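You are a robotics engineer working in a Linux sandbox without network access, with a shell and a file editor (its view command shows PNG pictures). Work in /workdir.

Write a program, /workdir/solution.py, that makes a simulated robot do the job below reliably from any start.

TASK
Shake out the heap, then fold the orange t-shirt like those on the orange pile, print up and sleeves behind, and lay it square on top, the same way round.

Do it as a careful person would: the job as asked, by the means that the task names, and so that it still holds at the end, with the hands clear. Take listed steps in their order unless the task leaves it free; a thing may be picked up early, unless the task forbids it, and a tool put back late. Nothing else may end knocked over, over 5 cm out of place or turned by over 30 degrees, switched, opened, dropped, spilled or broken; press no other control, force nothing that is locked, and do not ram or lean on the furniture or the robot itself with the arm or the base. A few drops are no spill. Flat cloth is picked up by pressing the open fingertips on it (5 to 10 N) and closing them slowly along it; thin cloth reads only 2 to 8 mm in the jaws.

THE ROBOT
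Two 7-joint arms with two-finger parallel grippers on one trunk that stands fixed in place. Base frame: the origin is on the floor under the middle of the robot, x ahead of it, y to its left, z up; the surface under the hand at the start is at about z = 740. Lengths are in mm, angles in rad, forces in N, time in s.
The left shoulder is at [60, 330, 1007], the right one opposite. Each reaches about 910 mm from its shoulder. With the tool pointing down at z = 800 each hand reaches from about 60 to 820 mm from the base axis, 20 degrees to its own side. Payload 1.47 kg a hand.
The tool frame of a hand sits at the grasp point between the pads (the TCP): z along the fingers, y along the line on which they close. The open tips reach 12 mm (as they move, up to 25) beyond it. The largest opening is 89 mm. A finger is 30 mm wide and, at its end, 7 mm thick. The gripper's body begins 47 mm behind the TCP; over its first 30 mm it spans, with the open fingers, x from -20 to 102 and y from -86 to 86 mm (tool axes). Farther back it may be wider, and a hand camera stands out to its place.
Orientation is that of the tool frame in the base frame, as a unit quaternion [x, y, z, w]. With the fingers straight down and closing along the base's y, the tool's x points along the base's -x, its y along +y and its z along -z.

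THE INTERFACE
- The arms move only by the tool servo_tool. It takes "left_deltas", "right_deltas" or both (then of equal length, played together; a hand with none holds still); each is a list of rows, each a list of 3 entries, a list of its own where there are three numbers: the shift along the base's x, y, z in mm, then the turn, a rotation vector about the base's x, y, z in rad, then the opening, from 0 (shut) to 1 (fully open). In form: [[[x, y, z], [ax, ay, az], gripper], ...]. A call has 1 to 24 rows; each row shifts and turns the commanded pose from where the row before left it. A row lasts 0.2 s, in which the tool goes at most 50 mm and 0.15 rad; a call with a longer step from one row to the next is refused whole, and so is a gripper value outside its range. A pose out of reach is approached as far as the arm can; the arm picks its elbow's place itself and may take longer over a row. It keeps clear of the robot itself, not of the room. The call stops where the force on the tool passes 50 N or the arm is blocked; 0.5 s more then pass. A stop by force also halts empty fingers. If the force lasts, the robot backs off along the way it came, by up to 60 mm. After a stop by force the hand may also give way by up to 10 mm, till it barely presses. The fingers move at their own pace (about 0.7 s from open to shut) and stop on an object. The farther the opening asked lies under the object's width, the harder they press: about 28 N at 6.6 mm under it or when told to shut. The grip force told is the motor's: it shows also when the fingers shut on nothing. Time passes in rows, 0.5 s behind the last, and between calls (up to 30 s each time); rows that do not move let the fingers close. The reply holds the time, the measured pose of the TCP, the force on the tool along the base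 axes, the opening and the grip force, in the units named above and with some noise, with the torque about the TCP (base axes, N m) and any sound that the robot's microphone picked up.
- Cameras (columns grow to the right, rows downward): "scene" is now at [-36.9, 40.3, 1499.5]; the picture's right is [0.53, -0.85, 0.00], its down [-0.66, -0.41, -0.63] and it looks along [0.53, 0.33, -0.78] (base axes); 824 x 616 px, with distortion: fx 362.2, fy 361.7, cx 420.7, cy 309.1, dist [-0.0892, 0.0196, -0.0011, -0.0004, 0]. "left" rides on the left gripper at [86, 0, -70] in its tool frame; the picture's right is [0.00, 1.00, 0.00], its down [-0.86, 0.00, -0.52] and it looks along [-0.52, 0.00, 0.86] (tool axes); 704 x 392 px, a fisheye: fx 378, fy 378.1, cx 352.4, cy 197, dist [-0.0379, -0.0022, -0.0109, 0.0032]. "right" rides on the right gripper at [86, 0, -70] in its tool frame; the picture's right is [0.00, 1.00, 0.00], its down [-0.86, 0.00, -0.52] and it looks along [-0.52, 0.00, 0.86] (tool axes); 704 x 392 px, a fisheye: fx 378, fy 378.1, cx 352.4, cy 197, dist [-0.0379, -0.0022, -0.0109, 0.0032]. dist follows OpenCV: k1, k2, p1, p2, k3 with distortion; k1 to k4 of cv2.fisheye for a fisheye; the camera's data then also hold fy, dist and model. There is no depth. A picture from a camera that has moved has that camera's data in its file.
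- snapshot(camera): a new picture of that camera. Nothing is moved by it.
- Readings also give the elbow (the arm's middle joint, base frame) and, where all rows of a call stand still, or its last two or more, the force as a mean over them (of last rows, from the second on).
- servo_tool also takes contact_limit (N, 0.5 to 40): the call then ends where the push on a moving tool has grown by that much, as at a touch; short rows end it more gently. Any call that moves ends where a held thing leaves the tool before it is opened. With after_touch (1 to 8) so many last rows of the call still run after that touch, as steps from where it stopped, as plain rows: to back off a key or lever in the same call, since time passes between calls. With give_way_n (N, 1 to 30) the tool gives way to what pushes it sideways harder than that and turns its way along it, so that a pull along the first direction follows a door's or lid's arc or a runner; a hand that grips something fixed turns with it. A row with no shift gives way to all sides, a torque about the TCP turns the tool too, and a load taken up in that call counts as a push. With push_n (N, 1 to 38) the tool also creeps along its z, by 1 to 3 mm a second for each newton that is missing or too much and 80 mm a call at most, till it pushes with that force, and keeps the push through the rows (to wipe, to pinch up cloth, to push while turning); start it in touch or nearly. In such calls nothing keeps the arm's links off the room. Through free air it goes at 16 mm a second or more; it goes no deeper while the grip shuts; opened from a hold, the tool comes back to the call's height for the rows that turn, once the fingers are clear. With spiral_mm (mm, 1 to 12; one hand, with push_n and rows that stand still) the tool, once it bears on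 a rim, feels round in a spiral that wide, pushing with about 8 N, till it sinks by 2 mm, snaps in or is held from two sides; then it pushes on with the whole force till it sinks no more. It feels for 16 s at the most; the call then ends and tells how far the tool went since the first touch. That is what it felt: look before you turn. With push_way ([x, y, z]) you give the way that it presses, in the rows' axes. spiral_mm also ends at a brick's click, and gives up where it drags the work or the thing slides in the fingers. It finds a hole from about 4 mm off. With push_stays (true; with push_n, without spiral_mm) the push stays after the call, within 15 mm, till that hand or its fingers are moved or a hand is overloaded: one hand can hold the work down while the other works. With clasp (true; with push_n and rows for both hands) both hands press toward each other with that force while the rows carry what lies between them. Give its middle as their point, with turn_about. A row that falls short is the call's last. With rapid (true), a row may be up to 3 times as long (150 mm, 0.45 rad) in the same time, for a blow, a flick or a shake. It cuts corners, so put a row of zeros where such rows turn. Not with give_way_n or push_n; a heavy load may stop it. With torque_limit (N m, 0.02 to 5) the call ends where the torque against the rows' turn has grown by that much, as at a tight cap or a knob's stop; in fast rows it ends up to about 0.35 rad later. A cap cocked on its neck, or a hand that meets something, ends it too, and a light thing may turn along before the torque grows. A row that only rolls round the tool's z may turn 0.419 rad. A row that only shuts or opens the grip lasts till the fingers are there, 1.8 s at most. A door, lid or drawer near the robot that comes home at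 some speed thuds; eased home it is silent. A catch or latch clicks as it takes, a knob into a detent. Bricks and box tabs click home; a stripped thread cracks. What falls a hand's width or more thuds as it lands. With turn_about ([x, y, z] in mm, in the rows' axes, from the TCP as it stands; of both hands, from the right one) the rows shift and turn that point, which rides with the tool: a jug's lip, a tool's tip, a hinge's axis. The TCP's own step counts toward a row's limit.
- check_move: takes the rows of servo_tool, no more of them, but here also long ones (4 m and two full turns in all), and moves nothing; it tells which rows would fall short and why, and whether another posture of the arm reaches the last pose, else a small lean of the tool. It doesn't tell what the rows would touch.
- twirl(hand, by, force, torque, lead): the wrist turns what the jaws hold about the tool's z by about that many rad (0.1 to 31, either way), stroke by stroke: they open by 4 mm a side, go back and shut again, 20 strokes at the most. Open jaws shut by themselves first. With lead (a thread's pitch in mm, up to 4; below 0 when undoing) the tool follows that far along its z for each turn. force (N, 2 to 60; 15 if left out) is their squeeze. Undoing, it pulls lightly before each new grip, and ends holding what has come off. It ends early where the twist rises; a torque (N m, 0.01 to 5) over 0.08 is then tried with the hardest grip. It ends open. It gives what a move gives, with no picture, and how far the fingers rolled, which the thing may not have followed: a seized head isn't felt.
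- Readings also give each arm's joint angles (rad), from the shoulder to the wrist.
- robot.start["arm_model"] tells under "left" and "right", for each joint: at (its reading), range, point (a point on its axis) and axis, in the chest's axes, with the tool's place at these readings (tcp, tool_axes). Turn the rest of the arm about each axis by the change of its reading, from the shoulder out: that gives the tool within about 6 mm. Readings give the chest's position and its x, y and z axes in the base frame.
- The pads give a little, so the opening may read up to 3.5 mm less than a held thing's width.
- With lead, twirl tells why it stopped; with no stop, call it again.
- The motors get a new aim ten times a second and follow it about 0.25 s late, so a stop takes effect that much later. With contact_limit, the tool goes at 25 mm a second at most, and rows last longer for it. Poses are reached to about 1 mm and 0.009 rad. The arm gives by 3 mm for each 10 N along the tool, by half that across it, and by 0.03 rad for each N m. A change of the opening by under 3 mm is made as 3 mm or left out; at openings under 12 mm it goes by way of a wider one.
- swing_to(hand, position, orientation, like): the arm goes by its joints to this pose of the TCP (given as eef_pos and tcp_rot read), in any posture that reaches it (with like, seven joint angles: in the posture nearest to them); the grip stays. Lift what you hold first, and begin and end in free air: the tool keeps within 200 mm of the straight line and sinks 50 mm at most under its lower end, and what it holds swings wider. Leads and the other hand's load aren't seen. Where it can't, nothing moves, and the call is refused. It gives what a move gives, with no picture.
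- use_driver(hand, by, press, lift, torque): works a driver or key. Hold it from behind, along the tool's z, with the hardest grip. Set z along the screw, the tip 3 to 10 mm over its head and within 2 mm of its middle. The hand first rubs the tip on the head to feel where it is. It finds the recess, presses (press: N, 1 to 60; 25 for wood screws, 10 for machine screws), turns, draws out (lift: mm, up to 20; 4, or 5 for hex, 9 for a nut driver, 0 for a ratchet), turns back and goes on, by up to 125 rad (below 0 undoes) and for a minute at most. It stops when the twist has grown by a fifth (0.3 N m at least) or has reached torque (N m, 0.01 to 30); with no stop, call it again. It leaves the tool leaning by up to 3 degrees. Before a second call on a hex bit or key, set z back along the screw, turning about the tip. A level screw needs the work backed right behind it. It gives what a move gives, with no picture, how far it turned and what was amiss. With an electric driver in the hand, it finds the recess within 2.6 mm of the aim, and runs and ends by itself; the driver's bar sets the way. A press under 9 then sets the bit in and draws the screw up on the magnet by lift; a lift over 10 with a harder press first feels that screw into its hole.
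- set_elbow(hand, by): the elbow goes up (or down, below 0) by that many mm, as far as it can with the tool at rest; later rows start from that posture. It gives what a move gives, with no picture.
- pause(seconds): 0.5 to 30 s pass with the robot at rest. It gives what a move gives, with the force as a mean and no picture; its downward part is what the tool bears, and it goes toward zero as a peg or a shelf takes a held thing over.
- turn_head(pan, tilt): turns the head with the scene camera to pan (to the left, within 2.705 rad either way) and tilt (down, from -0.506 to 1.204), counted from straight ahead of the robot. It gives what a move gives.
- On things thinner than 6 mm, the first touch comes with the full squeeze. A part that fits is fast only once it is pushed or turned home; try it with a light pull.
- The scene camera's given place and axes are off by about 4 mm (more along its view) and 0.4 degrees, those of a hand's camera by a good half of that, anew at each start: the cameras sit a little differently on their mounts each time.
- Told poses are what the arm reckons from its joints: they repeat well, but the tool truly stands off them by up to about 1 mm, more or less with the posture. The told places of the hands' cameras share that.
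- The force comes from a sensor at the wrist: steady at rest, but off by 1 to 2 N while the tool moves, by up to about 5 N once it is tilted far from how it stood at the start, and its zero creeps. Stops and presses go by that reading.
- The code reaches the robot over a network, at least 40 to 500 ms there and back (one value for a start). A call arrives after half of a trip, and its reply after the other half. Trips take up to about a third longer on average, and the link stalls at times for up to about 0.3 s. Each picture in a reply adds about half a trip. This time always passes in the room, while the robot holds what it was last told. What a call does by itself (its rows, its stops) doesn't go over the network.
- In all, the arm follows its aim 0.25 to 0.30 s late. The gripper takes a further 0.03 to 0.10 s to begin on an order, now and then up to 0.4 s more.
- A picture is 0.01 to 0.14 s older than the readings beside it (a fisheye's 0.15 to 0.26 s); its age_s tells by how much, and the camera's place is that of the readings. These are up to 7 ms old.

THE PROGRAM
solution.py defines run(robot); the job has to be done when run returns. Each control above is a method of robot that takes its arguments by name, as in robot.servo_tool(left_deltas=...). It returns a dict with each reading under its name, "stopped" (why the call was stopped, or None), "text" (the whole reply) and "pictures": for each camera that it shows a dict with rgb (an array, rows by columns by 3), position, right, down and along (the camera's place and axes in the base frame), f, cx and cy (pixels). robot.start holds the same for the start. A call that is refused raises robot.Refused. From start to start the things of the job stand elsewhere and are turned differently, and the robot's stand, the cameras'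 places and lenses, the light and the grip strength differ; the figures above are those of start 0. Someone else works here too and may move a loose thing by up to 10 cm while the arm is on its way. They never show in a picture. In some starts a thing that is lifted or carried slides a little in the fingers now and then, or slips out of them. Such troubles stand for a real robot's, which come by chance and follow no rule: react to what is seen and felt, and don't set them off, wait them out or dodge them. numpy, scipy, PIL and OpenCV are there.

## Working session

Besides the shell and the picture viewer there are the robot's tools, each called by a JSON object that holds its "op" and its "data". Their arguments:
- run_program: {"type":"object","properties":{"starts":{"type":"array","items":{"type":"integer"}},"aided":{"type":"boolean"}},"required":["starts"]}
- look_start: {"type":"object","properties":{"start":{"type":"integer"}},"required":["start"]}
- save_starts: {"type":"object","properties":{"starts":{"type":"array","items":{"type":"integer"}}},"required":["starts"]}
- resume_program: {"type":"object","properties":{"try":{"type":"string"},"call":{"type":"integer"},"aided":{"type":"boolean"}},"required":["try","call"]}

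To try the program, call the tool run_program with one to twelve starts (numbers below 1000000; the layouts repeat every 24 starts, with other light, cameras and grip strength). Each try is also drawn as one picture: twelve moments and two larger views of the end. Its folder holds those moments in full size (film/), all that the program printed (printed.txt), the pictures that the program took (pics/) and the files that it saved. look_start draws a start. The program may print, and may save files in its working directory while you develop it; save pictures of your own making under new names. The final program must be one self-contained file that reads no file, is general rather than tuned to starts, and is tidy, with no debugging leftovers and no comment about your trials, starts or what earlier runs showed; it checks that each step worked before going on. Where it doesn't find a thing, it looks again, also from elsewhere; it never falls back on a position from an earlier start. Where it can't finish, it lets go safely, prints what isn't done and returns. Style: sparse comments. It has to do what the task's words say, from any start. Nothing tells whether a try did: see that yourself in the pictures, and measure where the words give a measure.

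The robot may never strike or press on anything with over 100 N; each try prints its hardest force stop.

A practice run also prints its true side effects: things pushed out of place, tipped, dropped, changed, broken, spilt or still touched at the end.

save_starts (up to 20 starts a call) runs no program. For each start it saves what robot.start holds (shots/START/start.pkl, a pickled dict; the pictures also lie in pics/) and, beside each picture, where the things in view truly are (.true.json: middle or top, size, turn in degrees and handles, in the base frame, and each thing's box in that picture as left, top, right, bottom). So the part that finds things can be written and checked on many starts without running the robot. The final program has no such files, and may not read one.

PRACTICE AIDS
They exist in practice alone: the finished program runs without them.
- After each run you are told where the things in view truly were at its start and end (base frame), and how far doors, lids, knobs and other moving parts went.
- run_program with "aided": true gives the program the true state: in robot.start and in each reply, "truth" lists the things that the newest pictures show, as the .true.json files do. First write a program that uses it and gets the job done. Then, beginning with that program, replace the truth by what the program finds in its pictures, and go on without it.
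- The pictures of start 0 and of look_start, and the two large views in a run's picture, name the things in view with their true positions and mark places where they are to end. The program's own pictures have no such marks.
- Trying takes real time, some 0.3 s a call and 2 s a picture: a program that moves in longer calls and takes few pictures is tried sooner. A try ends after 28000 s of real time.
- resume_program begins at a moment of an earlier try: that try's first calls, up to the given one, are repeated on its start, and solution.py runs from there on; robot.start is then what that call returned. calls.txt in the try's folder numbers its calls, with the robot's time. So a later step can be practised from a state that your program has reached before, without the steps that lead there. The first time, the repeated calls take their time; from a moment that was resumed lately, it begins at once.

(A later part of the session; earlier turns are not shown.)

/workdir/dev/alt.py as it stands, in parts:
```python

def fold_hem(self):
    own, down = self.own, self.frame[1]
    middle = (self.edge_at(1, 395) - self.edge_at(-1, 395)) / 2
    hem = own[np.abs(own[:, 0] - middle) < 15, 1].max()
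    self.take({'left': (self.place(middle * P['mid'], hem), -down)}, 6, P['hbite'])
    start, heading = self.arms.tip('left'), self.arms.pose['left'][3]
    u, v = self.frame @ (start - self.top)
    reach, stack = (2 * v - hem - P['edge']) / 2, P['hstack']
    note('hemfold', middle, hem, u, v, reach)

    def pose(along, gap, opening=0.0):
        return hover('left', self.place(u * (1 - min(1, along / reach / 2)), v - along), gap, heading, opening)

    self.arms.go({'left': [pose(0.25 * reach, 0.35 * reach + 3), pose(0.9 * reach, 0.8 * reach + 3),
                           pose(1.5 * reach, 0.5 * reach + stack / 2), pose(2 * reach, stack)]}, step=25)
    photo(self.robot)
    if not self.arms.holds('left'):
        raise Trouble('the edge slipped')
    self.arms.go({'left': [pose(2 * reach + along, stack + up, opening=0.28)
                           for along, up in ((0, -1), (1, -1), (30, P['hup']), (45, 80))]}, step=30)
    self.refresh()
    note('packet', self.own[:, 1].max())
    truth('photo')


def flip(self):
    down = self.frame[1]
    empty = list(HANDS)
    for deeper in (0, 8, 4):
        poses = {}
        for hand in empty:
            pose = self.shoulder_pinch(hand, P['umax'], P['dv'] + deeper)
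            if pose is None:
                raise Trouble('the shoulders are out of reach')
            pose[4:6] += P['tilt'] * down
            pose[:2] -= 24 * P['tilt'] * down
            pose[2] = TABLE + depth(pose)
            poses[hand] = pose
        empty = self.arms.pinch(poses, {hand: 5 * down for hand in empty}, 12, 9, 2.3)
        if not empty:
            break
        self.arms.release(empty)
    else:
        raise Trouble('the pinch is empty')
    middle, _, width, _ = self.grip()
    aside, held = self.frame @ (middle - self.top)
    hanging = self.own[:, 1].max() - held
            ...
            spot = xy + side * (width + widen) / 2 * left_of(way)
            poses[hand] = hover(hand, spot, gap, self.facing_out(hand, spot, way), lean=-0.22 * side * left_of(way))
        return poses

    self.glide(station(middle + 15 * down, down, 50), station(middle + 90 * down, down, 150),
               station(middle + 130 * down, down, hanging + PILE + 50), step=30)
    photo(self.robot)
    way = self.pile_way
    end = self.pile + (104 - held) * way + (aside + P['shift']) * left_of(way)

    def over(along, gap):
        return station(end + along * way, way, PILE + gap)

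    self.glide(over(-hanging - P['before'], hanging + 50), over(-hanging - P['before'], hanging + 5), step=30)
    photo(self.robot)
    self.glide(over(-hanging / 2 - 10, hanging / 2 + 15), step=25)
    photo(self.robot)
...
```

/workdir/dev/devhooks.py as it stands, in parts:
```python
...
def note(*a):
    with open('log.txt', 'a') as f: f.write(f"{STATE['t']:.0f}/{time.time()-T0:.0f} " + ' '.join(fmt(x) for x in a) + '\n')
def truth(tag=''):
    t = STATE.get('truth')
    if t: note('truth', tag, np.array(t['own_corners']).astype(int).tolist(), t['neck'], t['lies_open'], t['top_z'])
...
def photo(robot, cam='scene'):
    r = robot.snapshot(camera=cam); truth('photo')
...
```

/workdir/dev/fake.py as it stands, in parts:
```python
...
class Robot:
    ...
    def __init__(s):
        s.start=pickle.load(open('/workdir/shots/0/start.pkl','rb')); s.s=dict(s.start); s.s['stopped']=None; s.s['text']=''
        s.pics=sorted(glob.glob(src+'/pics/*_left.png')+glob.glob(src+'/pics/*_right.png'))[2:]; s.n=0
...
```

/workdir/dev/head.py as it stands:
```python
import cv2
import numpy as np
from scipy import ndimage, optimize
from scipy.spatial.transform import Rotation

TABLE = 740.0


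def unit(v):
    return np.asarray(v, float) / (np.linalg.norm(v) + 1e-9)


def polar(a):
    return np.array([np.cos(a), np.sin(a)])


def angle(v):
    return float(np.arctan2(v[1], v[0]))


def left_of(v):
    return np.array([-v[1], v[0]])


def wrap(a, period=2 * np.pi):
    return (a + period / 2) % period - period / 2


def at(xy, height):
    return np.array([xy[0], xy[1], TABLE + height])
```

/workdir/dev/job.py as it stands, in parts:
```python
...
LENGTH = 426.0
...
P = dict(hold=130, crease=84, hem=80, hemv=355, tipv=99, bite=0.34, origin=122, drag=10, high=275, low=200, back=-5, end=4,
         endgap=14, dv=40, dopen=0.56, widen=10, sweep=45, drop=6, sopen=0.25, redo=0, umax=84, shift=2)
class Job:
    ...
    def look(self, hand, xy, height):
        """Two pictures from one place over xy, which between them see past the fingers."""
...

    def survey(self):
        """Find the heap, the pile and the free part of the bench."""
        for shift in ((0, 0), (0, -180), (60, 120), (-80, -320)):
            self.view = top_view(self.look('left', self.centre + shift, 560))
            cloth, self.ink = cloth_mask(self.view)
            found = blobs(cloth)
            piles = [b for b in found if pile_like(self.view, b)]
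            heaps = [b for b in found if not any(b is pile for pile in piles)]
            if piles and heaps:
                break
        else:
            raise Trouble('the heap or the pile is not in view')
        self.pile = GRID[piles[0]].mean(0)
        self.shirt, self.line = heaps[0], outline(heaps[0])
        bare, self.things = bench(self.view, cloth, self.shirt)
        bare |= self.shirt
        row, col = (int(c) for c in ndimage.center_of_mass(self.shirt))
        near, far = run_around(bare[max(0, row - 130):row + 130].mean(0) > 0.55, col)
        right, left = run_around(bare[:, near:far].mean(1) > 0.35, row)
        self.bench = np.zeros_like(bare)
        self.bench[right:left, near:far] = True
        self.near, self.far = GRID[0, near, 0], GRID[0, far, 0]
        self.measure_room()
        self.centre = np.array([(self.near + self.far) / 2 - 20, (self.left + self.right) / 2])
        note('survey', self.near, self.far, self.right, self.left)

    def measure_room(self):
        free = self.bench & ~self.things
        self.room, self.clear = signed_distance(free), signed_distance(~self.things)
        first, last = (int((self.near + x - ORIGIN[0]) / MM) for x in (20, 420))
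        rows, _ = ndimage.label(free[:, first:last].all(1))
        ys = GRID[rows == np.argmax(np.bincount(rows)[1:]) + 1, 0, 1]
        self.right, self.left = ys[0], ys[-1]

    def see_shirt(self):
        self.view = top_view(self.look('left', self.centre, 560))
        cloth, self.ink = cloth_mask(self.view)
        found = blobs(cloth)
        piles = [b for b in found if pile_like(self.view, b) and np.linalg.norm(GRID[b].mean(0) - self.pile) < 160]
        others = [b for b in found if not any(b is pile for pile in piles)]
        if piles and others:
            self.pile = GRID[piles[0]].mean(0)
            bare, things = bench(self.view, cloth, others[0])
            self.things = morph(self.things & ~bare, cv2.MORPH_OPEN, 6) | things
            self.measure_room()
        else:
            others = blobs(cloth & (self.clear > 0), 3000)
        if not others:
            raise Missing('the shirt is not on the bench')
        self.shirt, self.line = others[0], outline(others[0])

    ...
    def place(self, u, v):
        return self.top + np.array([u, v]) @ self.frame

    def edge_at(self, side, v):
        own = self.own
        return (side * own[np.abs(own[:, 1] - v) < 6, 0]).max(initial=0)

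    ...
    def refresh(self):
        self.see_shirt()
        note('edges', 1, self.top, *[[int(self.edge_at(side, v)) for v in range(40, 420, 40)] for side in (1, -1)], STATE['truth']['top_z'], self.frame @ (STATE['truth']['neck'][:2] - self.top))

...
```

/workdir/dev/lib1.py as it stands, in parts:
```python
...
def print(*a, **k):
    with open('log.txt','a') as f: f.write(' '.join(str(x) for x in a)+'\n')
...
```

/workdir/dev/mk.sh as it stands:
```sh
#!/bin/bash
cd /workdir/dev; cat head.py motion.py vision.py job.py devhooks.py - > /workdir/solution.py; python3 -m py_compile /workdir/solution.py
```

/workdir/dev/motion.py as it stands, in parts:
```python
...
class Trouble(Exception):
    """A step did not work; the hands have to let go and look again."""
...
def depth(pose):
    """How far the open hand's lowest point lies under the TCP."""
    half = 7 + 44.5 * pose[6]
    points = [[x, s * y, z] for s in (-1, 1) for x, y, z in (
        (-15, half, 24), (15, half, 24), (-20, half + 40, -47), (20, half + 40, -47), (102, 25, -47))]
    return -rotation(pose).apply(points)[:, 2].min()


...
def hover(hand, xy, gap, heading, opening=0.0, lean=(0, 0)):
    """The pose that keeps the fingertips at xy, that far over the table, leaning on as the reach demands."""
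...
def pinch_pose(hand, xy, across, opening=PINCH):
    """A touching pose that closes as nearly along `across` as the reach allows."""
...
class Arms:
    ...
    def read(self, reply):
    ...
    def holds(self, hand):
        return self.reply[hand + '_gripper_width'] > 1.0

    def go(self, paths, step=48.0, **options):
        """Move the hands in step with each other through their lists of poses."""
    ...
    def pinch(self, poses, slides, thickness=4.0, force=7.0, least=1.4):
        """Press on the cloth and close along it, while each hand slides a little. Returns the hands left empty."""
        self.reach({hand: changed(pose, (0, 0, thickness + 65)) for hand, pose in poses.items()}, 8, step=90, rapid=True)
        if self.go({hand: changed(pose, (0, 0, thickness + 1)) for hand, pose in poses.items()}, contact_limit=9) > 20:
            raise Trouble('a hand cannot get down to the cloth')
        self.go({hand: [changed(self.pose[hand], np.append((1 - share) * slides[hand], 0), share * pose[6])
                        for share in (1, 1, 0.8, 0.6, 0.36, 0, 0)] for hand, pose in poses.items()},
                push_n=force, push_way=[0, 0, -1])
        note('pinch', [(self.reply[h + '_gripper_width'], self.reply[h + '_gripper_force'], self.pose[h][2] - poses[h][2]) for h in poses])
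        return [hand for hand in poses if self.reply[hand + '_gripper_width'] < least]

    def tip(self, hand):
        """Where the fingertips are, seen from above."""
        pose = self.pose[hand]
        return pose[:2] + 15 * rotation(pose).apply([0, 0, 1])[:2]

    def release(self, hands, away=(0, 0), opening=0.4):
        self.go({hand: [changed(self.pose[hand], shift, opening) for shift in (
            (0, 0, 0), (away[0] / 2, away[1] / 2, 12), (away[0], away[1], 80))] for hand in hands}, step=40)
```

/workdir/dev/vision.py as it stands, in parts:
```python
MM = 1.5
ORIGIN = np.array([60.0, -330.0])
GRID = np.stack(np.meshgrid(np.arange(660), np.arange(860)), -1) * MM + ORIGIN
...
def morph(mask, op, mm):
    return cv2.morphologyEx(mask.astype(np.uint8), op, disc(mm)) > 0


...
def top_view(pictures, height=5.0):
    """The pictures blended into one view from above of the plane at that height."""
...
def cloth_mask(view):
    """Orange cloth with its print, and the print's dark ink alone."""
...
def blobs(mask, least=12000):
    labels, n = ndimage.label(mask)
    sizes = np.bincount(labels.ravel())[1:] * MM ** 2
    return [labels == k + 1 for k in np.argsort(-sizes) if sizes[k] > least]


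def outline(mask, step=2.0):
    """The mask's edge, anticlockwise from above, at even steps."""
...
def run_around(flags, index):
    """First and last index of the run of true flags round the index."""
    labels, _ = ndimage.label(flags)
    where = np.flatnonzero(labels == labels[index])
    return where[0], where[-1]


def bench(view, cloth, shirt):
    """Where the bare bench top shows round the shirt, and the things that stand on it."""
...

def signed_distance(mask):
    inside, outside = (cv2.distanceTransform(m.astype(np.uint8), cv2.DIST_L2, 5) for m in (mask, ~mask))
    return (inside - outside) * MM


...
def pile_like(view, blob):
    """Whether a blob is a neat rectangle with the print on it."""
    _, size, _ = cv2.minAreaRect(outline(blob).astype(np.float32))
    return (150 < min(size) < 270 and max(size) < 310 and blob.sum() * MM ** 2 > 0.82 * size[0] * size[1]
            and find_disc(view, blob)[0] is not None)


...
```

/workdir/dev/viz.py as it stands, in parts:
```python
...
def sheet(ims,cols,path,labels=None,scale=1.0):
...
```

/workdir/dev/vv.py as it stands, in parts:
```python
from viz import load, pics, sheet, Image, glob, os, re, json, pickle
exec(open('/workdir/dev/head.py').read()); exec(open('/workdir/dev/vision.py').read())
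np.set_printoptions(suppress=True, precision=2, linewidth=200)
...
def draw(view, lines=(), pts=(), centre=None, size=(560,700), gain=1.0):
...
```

View /tmp/v1.png

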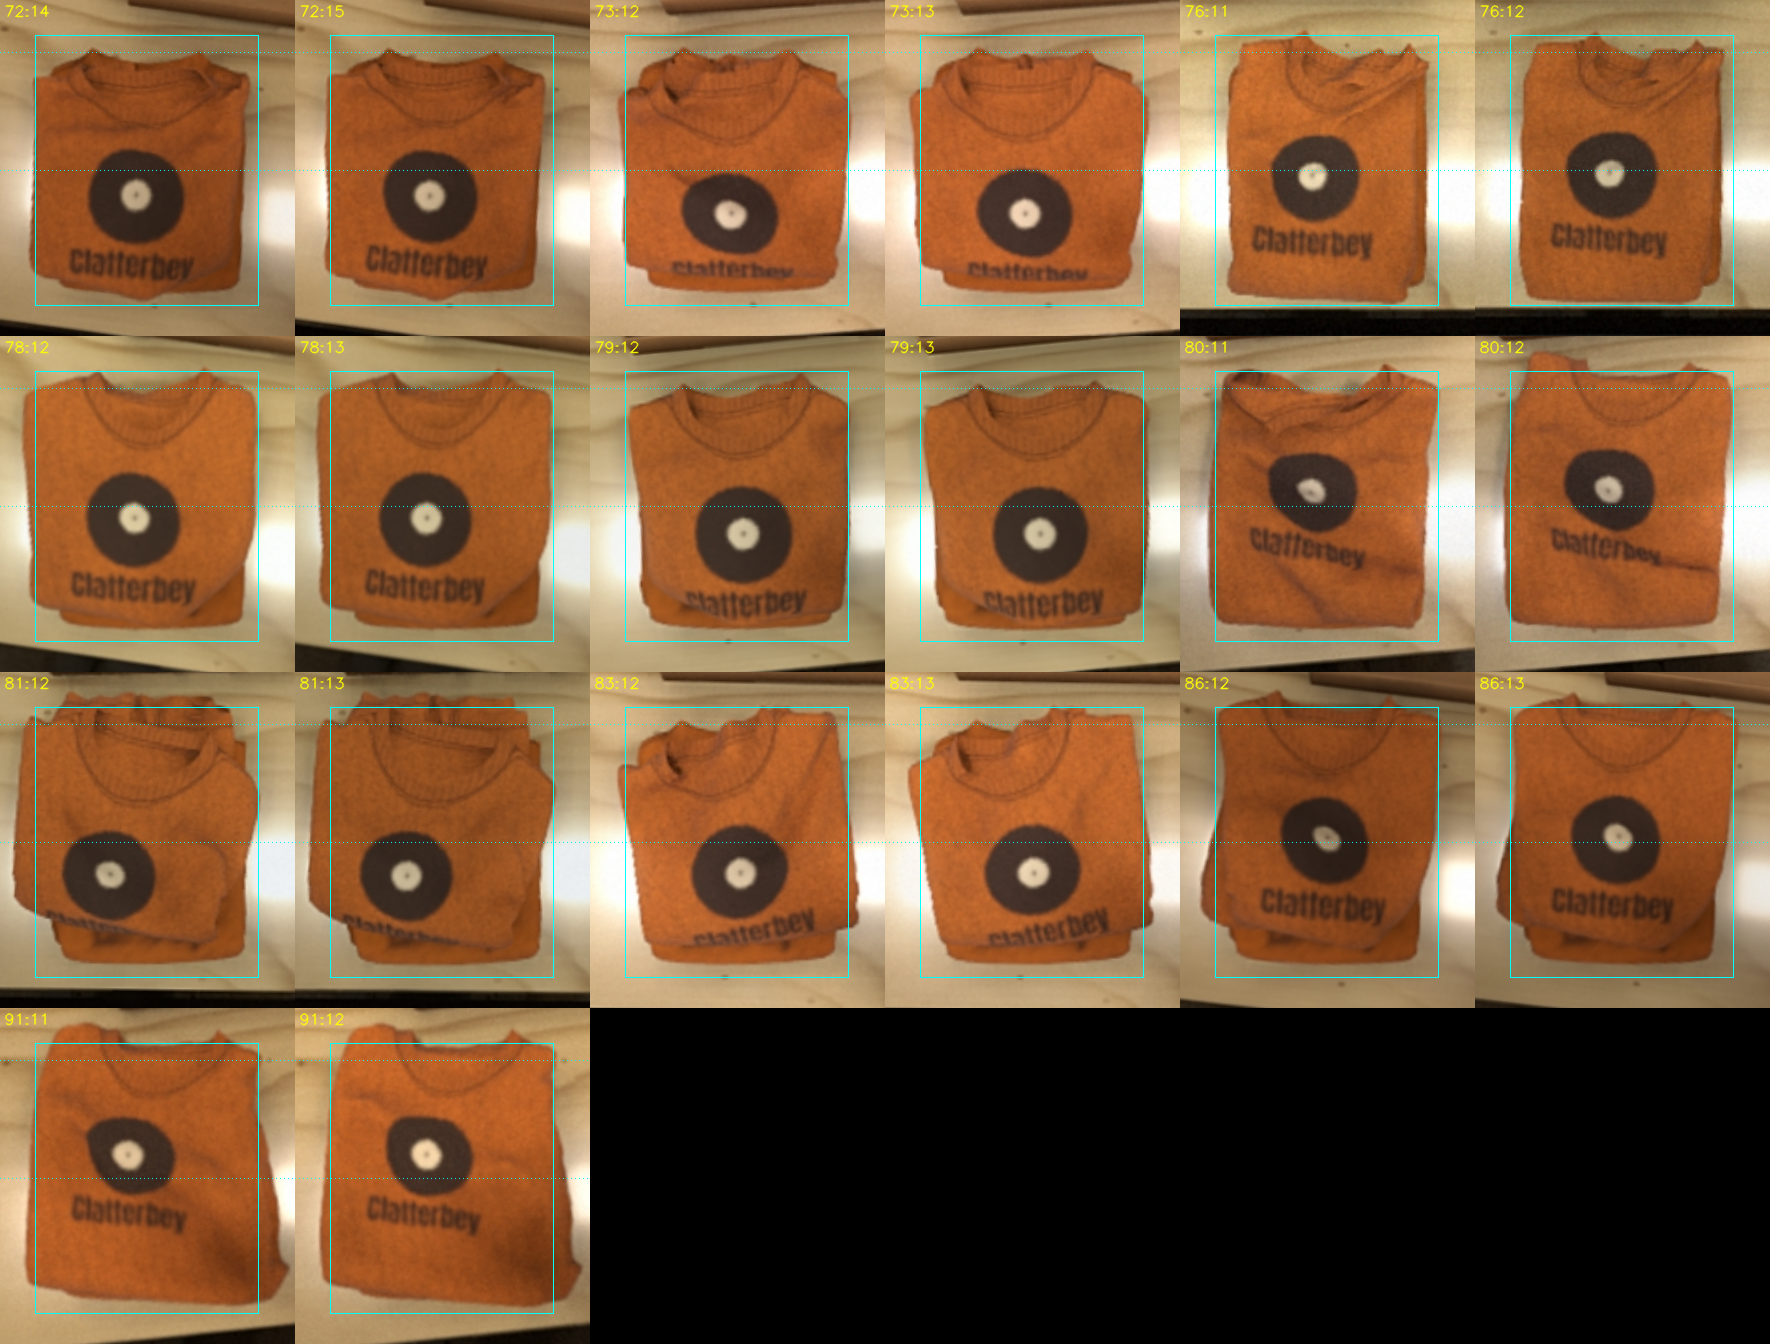

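View /tmp/v.png

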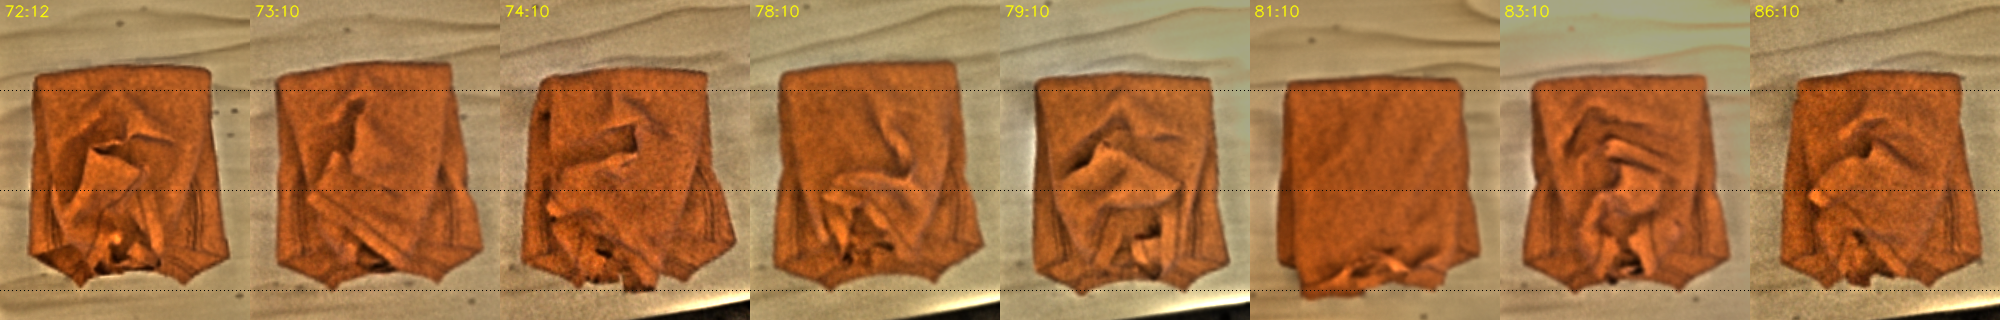

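```bash
cd /workdir/dev; cat > t_sv.py <<'E'
from vv import *
import sys
d='/workdir/runs/017_start77'
v=np.array(Image.open(d+'/view01.png')).astype(np.float32)
cloth,ink=cloth_mask(v); found=blobs(cloth)
piles=[b for b in found if pile_like(v,b)]; heaps=[b for b in found if not any(b is p for p in piles)]
print([(GRID[b].mean(0),b.sum()*MM**2) for b in found],len(piles))
bare,things=bench(v,cloth,heaps[0])
m=np.dstack([cloth,bare,things])*255.
sheet([draw(v),draw(m)],2,'/tmp/v.png')
E
python3 t_sv.py; grep -h "truth photo" /workdir/runs/017_start{78,81,79}/log.txt | cut -c1-140
```

```text
[(array([503.9 , -66.11]), np.float64(45684.0)), (array([577.9 , 329.87]), np.float64(28651.5))] 1
186/1129 truth photo [[370 460 763] [369 453 774] [434 451 760] [402 416 745]] [338 457 742] 0.28 809
192/1158 truth photo [[348 469 745] [347 456 744] [437 450 762] [402 415 745]] [338 458 742] 0.28 807
209/1289 truth photo [[471 463 1022] [509 403 986] [510 440 952] [499 407 987]] [465 421 1017] 0.12 1038
214/1415 truth photo [[276 63 981] [333 2 908] [317 50 900] [322 21 937]] [282 20 974] 0.13 998
216/1492 truth photo [[359 75 901] [453 14 800] [388 54 829] [406 33 857]] [365 32 895] 0.16 918
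219/1561 truth photo [[478 94 835] [483 31 784] [441 66 804] [481 47 790]] [473 47 823] 0.19 841
170/1054 truth photo [[301 395 774] [298 367 765] [348 413 754] [360 335 750]] [278 375 742] 0.25 795
176/1082 truth photo [[261 389 744] [276 366 744] [350 413 754] [361 334 751]] [281 375 742] 0.26 783
192/1211 truth photo [[398 388 1003] [407 352 1014] [433 412 960] [432 338 943]] [414 368 1011] 0.1 1039
196/1259 truth photo [[193 0 962] [202 -36 973] [225 24 918] [223 -51 902]] [210 -20 970] 0.09 999
198/1288 truth photo [[276 1 884] [285 -34 895] [306 15 821] [293 -48 823]] [293 -19 892] 0.14 921
200/1350 truth photo [[371 3 805] [382 -33 811] [341 11 790] [344 -48 798]] [389 -18 807] 0.21 838
175/1038 truth photo [[311 441 772] [311 423 768] [357 483 749] [351 393 748]] [279 441 742] 0.27 802
180/1066 truth photo [[284 451 748] [295 436 763] [358 483 750] [352 393 749]] [280 441 742] 0.27 802
204/1302 truth photo [[433 451 997] [411 393 1039] [444 462 957] [422 386 962]] [395 433 1023] 0.12 1048
209/1390 truth photo [[283 70 934] [264 17 986] [292 75 897] [276 8 918]] [244 54 978] 0.12 1000
212/1451 truth photo [[373 59 855] [347 8 906] [358 65 821] [355 0 840]] [329 46 901] 0.16 920
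214/1506 truth photo [[450 52 793] [463 -20 831] [417 60 807] [422 -7 804]] [451 32 836] 0.2 852
```

View /tmp/v.png

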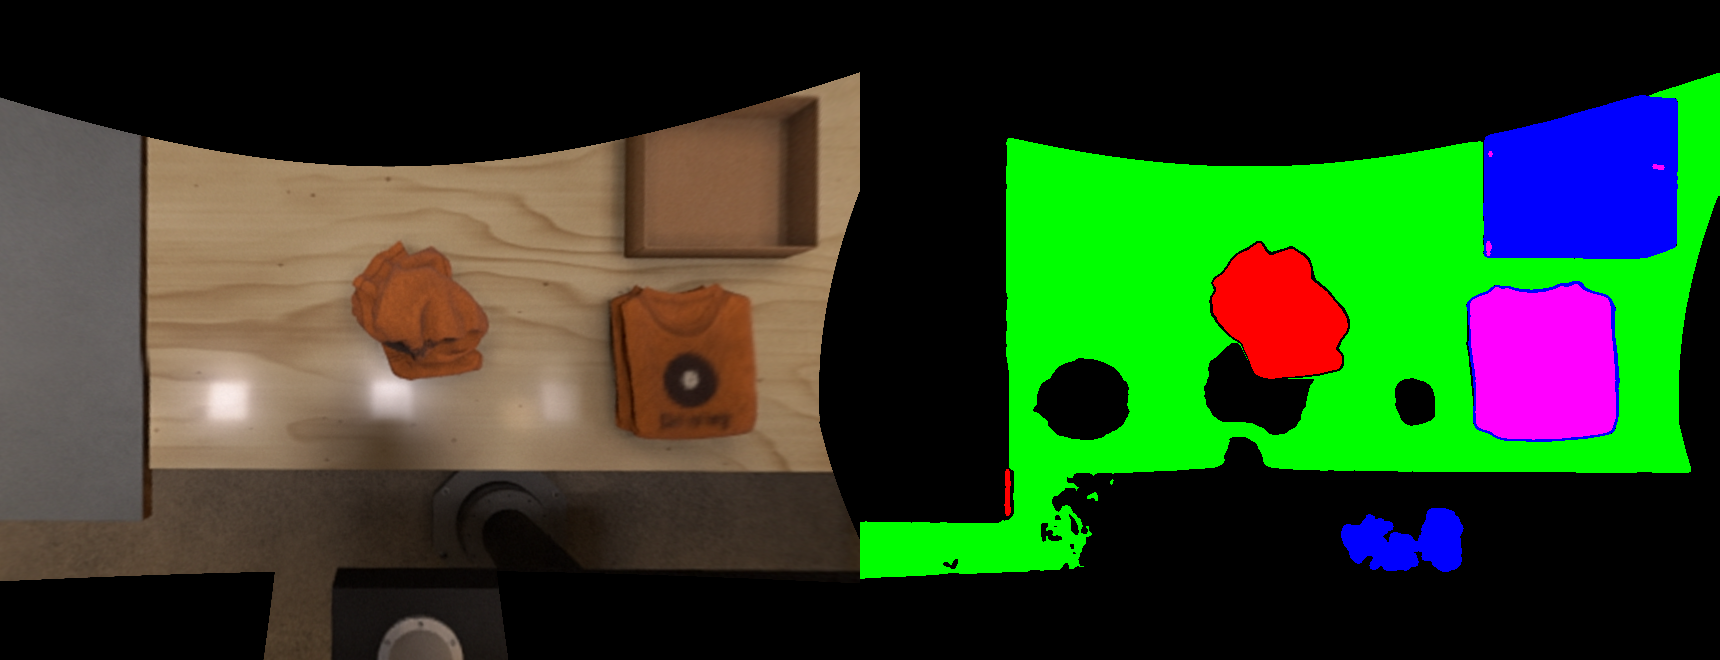

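```bash
cd /workdir/dev; python3 - <<'E'
s=open('job.py').read()
a=s.index("    def survey(self):"); b=s.index("    def see_shirt(self):")
s=s[:a]+'''    def survey(self):
        """Find the heap, the pile and the free part of the bench."""
        for shift in ((0, 0), (100, -150), (60, 120), (-60, -300)):
            self.view = top_view(self.look('left', self.centre + shift, 560))
            cloth, self.ink = cloth_mask(self.view)
            found = blobs(cloth)
            piles = [b for b in found if pile_like(self.view, b)]
            heaps = [b for b in found if not any(b is pile for pile in piles)]
            if not (piles and heaps):
                continue
            self.pile = GRID[piles[0]].mean(0)
            self.shirt, self.line = heaps[0], outline(heaps[0])
            bare, things = bench(self.view, cloth, self.shirt)
            self.bench = bench_top(bare, self.shirt)
            self.near, self.far = GRID[self.bench, 0].min(), GRID[self.bench, 0].max()
            if self.far - self.near > LENGTH + 30 and self.make_room(things):
                self.centre = np.array([(self.near + self.far) / 2 - 20, (self.left + self.right) / 2])
                note('survey', self.near, self.far, self.right, self.left)
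                return
        raise Trouble('the heap, the pile or the bench is not in view')

    def make_room(self, things):
        """Take those things as the obstacles, unless they leave no room for the shirt."""
        free = self.bench & ~things
        first, last = (int((self.near + x - ORIGIN[0]) / MM) for x in (20, 420))
        rows, _ = ndimage.label(free[:, first:last].all(1))
        ys = GRID[rows == np.argmax(np.bincount(rows, minlength=2)[1:]) + 1, 0, 1]
        if len(ys) * MM < LENGTH:
            return False
        self.things, self.right, self.left = things, ys[0], ys[-1]
        self.room, self.clear = signed_distance(free), signed_distance(~things)
        return True

'''+s[b:]
s=s.replace("""            self.things = morph(self.things & ~bare, cv2.MORPH_OPEN, 6) | things
            self.measure_room()
""","""            self.make_room(morph(self.things & ~bare, cv2.MORPH_OPEN, 6) | things)
""")
open('job.py','w').write(s)
s=open('vision.py').read()
s=s.replace('''def signed_distance(mask):''','''def bench_top(bare, shirt):
    """The rectangle of bench round the shirt; patches of glare and shade count as part of it."""
    top = ndimage.binary_fill_holes(morph(bare | shirt, cv2.MORPH_CLOSE, 12))
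    row, col = (int(c) for c in ndimage.center_of_mass(shirt))
    near, far = run_around(top[max(0, row - 200):row + 200].mean(0) > 0.55, col)
    right, left = run_around(top[:, near:far + 1].mean(1) > 0.35, row)
    top[:] = False
    top[right:left + 1, near:far + 1] = True
    return top


def signed_distance(mask):''')
open('vision.py','w').write(s)
E
cat > t_sv.py <<'E'
from vv import *
import sys
exec(open('motion.py').read()); exec(open('job.py').read())
from multiprocessing import Pool
def one(d):
    if not os.path.exists(d+'/view01.png'): return ''
    v=np.array(Image.open(d+'/view01.png')).astype(np.float32)
    g=globals(); g['top_view']=lambda *a:v; out=[]; g['note']=lambda *a:out.append(np.round(a[1:]))
    j=Job.__new__(Job); j.centre=np.zeros(2); j.look=lambda *a:0
    try: j.survey()
    except Trouble as t: out.append(t)
    old=[l.split(' ',2)[2].strip() for l in open(d+'/log.txt') if ' survey ' in l]
    return f"{int(d.split('start')[-1])%24:2d} {d.split('/')[-1]} {out} {old}"
with Pool(8) as p: print('\n'.join(sorted(p.map(one,glob.glob('/workdir/runs/01[3-7]_start*')))))
E
python3 t_sv.py | sed 's/array//'
```

```text
 0 013_start0 [([192., 724., 136., 786.])] ['192 724 136 784']
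 0 014_start0 [([192., 724., 138., 786.])] ['192 724 138 784']
 0 015_start24 [([196., 729., 135., 782.])] ['196 729 135 780']
 0 016_start48 [([192., 729., 132., 786.])] ['190 729 132 784']
 0 017_start72 [([195., 729., 136., 788.])] ['195 729 136 786']
 1 013_start1 [([194., 728., 118., 788.])] ['194 728 118 786']
 1 014_start1 [([192., 726., 118., 788.])] ['192 726 118 786']
 1 015_start25 [([192., 724., 117., 782.])] ['194 724 117 780']
 1 016_start49 [([195., 730., 114., 788.])] ['195 730 114 784']
 1 017_start73 [([195., 730., 123., 794.])] ['195 730 123 792']
 2 015_start26 [([246., 783., 136., 838.])] ['246 783 136 837']
 2 016_start50 [([248., 778., 142., 832.])] ['248 778 142 831']
 2 017_start74 [([240., 777., 140., 844.])] ['240 777 140 843']
 3 013_start3 [([344., 806.,  30., 741.])] ['345 801 30 740']
 3 014_start3 [([344., 806.,  32., 741.])] ['345 802 31.5 740']
 3 015_start27 [([344., 804.,  30., 740.])] ['345 800 30 738']
 4 015_start28 [([190., 724., 152., 843.])] ['190 724 152 837']
 4 016_start52 [([192., 726., 148., 836.])] ['192 726 148 834']
 4 017_start76 [([192., 724., 154., 840.])] ['192 724 154 838']
 5 013_start5 [([345., 804.,  63., 741.])] ['346 801 63 740']
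 5 014_start5 [([344., 801.,  63., 741.])] ['345 798 63 740']
 5 017_start77 [([344., 806.,  51., 740.])] []
 6 015_start30 [([292., 806., 174., 836.])] ['292 802 174 834']
 6 016_start54 [([296., 804., 171., 834.])] ['296 801 171 832']
 6 017_start78 [([294., 806., 168., 837.])] ['292 802 168 836']
 7 016_start55 [([244., 777., 140., 836.])] ['244 777 140 834']
 7 017_start79 [([246., 783., 140., 837.])] ['246 783 140 836']
 8 013_start8 [([249., 784.,  28., 740.])] ['249 784 28.5 738']
 8 014_start8 [([249., 784.,  28., 740.])] ['249 784 28.5 738']
 8 017_start80 [([248., 783.,  30., 742.])] ['248 783 30 741']
 9 013_start9 [([192., 726.,  86., 789.])] ['192 726 85.5 788']
 9 014_start9 [([192., 726.,  86., 789.])] ['192 726 85.5 788']
 9 017_start81 [([190., 726.,  87., 790.])] ['190 726 87 789']
10 013_start10 [([294., 804.,  63., 735.])] ['294 801 63 732']
10 014_start10 [([292., 804.,  63., 734.])] ['292 801 61.5 732']
11 015_start35 [([196., 732., 146., 843.])] ['196 732 146 842']
11 016_start59 [([192., 726., 146., 840.])] ['192 726 146 838']
11 017_start83 [([190., 724., 144., 840.])] ['190 724 144 838']
12 015_start36 [([286., 806.,  50., 786.])] ['288 801 49.5 784']
12 016_start60 [([292., 804.,  44., 778.])] ['292 801 43.5 777']
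13 016_start61 [([244., 777.,  34., 736.])] ['244 777 34.5 735']
14 013_start14 [([243., 777., 142., 783.])] ['243 777 142 782']
14 014_start14 [([243., 777., 142., 783.])] ['243 777 142 782']
14 017_start86 [([244., 782., 144., 789.])] ['246 782 144 788']
15 015_start39 [([292., 806., 128., 786.])] ['294 801 128 784']
15 016_start63 [([292., 802., 128., 788.])] ['294 800 128 786']
16 013_start16 [([240., 772., 134., 834.])] ['240 772 134 832']
16 014_start16 [([240., 772., 134., 834.])] ['240 772 134 832']
17 013_start17 [([344., 807.,  42., 736.])] ['345 802 40.5 735']
17 014_start17 [([344., 807.,  42., 738.])] ['345 802 40.5 736']
18 016_start66 [([242., 774.,  80., 783.])] ['242 774 79.5 782']
19 013_start19 [([243., 776., 218., 832.])] ['243 776 218 831']
19 014_start19 [([243., 776., 218., 832.])] ['244 776 218 831']
19 015_start43 [([238., 777., 219., 842.])] ['238 777 219 840']
19 016_start67 [([243., 782., 219., 842.])] ['244 782 219 840']
19 017_start91 [([240., 774., 218., 836.])] ['242 774 218 834']
21 015_start45 [([345., 806.,  68., 736.])] ['345 801 67.5 735']
22 015_start46 [([244., 780., 171., 837.])] ['246 780 171 836']
23 013_start23 [([244., 778., 130., 837.])] ['246 778 130 836']
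23 014_start23 [([246., 777., 130., 837.])] ['246 777 130 836']
```

```bash
cd /workdir/dev; python3 - <<'E'
s=open('alt.py').read()
a=s.index("def fold_hem"); b=s.index("def flip")
s=s[:a]+'''def tilted(pose, lean):
    pose = pose.copy()
    pose[4:6] += lean
    pose[:2] -= 24 * lean
    pose[2] = TABLE + depth(pose)
    return pose


def fold_hem(self):
    own, down = self.own, self.frame[1]
    middle = (self.edge_at(1, 395) - self.edge_at(-1, 395)) / 2
    hem = own[np.abs(own[:, 0] - middle) < 15, 1].max()
    for deeper in (0, 6):
        grip = tilted(pinch_pose('left', self.place(middle, hem - P['hin'] - deeper), angle(down), P['hbite']), -P['htilt'] * down)
        if not self.arms.pinch({'left': grip}, {'left': -P['hslide'] * down}, 7, 9):
            break
        self.arms.release(['left'])
    else:
        raise Trouble('the pinch is empty')
    start, heading = self.arms.tip('left'), self.arms.pose['left'][3]
    u, v = self.frame @ (start - self.top)
    reach, stack = (2 * v - hem - P['edge'] - 18) / 2, P['hstack']
    note('hemfold', middle, hem, u, v, reach)

    def pose(along, gap, opening=0.0):
        return hover('left', self.place(u * (1 - min(1, along / reach / 2)), v - along), gap, heading, opening)

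    self.arms.go({'left': [pose(0.25 * reach, 0.35 * reach + 3), pose(0.9 * reach, 0.8 * reach + 3),
                           pose(1.5 * reach, 0.5 * reach + stack / 2), pose(2 * reach, stack)]}, step=25)
    photo(self.robot)
    if not self.arms.holds('left'):
        raise Trouble('the edge slipped')
    self.arms.go({'left': [pose(2 * reach + along, stack + up, opening=0.28)
                           for along, up in ((0, -1), (1, -1), (P['hsweep'], P['hup']), (P['hsweep'] + 15, 80))]}, step=30)
    self.refresh()
    note('packet', self.own[:, 1].max())
    truth('photo')


'''+s[b:]
s=s.replace("""            pose[4:6] += P['tilt'] * down
            pose[:2] -= 24 * P['tilt'] * down
            pose[2] = TABLE + depth(pose)
            poses[hand] = pose
""","""            poses[hand] = tilted(pose, P['tilt'] * down)
""")
s=s.replace("end = self.pile + (104 - held) * way","end = self.pile + (P['tips'] - held) * way")
open('alt.py','w').write(s)
s=open('motion.py').read()
s=s.replace("""            raise Trouble('a hand cannot get down to the cloth')
""","""            raise Trouble('a hand cannot get down to the cloth')
        note('contact', [(np.array(self.reply[h + '_wrist_force']), np.array(self.reply[h + '_wrist_torque']), self.pose[h][2] - poses[h][2]) for h in poses])
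""")
open('motion.py','w').write(s)
E
cat > vary.py <<'E'
ORDER=[97,98,100,101,102,103,104,105,107,109,110,115]
def VARY(k, t):
    d=dict(redo=0,steps=9,press=1,tipv=102,widen=10,alt=1,umax=78,before=12,sopen=0.32,endgap=18,drop=6,tips=100,hstack=18,hbite=.45)
    d.update([dict(hin=34,htilt=0,hslide=0,hsweep=40,hup=-5),dict(hin=14,htilt=.07,hslide=6,hsweep=30,hup=3),dict(hin=30,htilt=.02,hslide=0,hsweep=35,hup=0)][k%3])
    d.update([dict(edge=12,dv=47,dopen=.56,tilt=0),dict(edge=32,dv=46,dopen=.62,tilt=.04),dict(edge=12,dv=49,dopen=.62,tilt=0),dict(edge=25,dv=42,dopen=.62,tilt=.07)][k%4])
    d['hem']=(81,87)[k//6]
    return d
E
cat alt.py vary.py main1.py | ./mk.sh; sed -i "s/s.s\['text'\]=''/s.s['text']=''/" fake.py; python3 fake.py 014_start8 98 | cut -c1-200 | tail -32 | head -16
```

```text
112/3 edges 1 [283.57 329.78] [106 99 87 85 86 85 82 78 79 79] [104 98 85 85 82 77 74 73 69 69] 0 [-342.87 -267.59]
112/3 strip 70 [4 2.23]
114/3 contact [[[0. 0. 0.] [0. 0. 0.] 8]]
115/3 pinch [[3 0 8]]
115/3 hemfold 4.6 429 4.6 410 170
119/3 truth photo [[0 0 0] [0 0 0] [0 0 0] [0 0 0]] [0 0 0] 0 0
123/4 view 10
123/4 edges 1 [283.57 329.78] [113 106 101 92 89 88 88 83 83 85] [102 94 86 84 82 77 75 71 69 68] 0 [-342.87 -267.59]
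123/4 packet 433
123/4 truth photo [[0 0 0] [0 0 0] [0 0 0] [0 0 0]] [0 0 0] 0 0
126/4 view 11
126/4 pile [409.4  -75.94] [205 250] -94.4
129/4 contact [[[0. 0. 0.] [0. 0. 0.] 13] [[0. 0. 0.] [0. 0. 0.] 13]]
132/4 pinch [[3 0 13] [3 0 13]]
132/4 drape 130 5.89e-14 49.1 384
139/4 truth photo [[0 0 0] [0 0 0] [0 0 0] [0 0 0]] [0 0 0] 0 0
```

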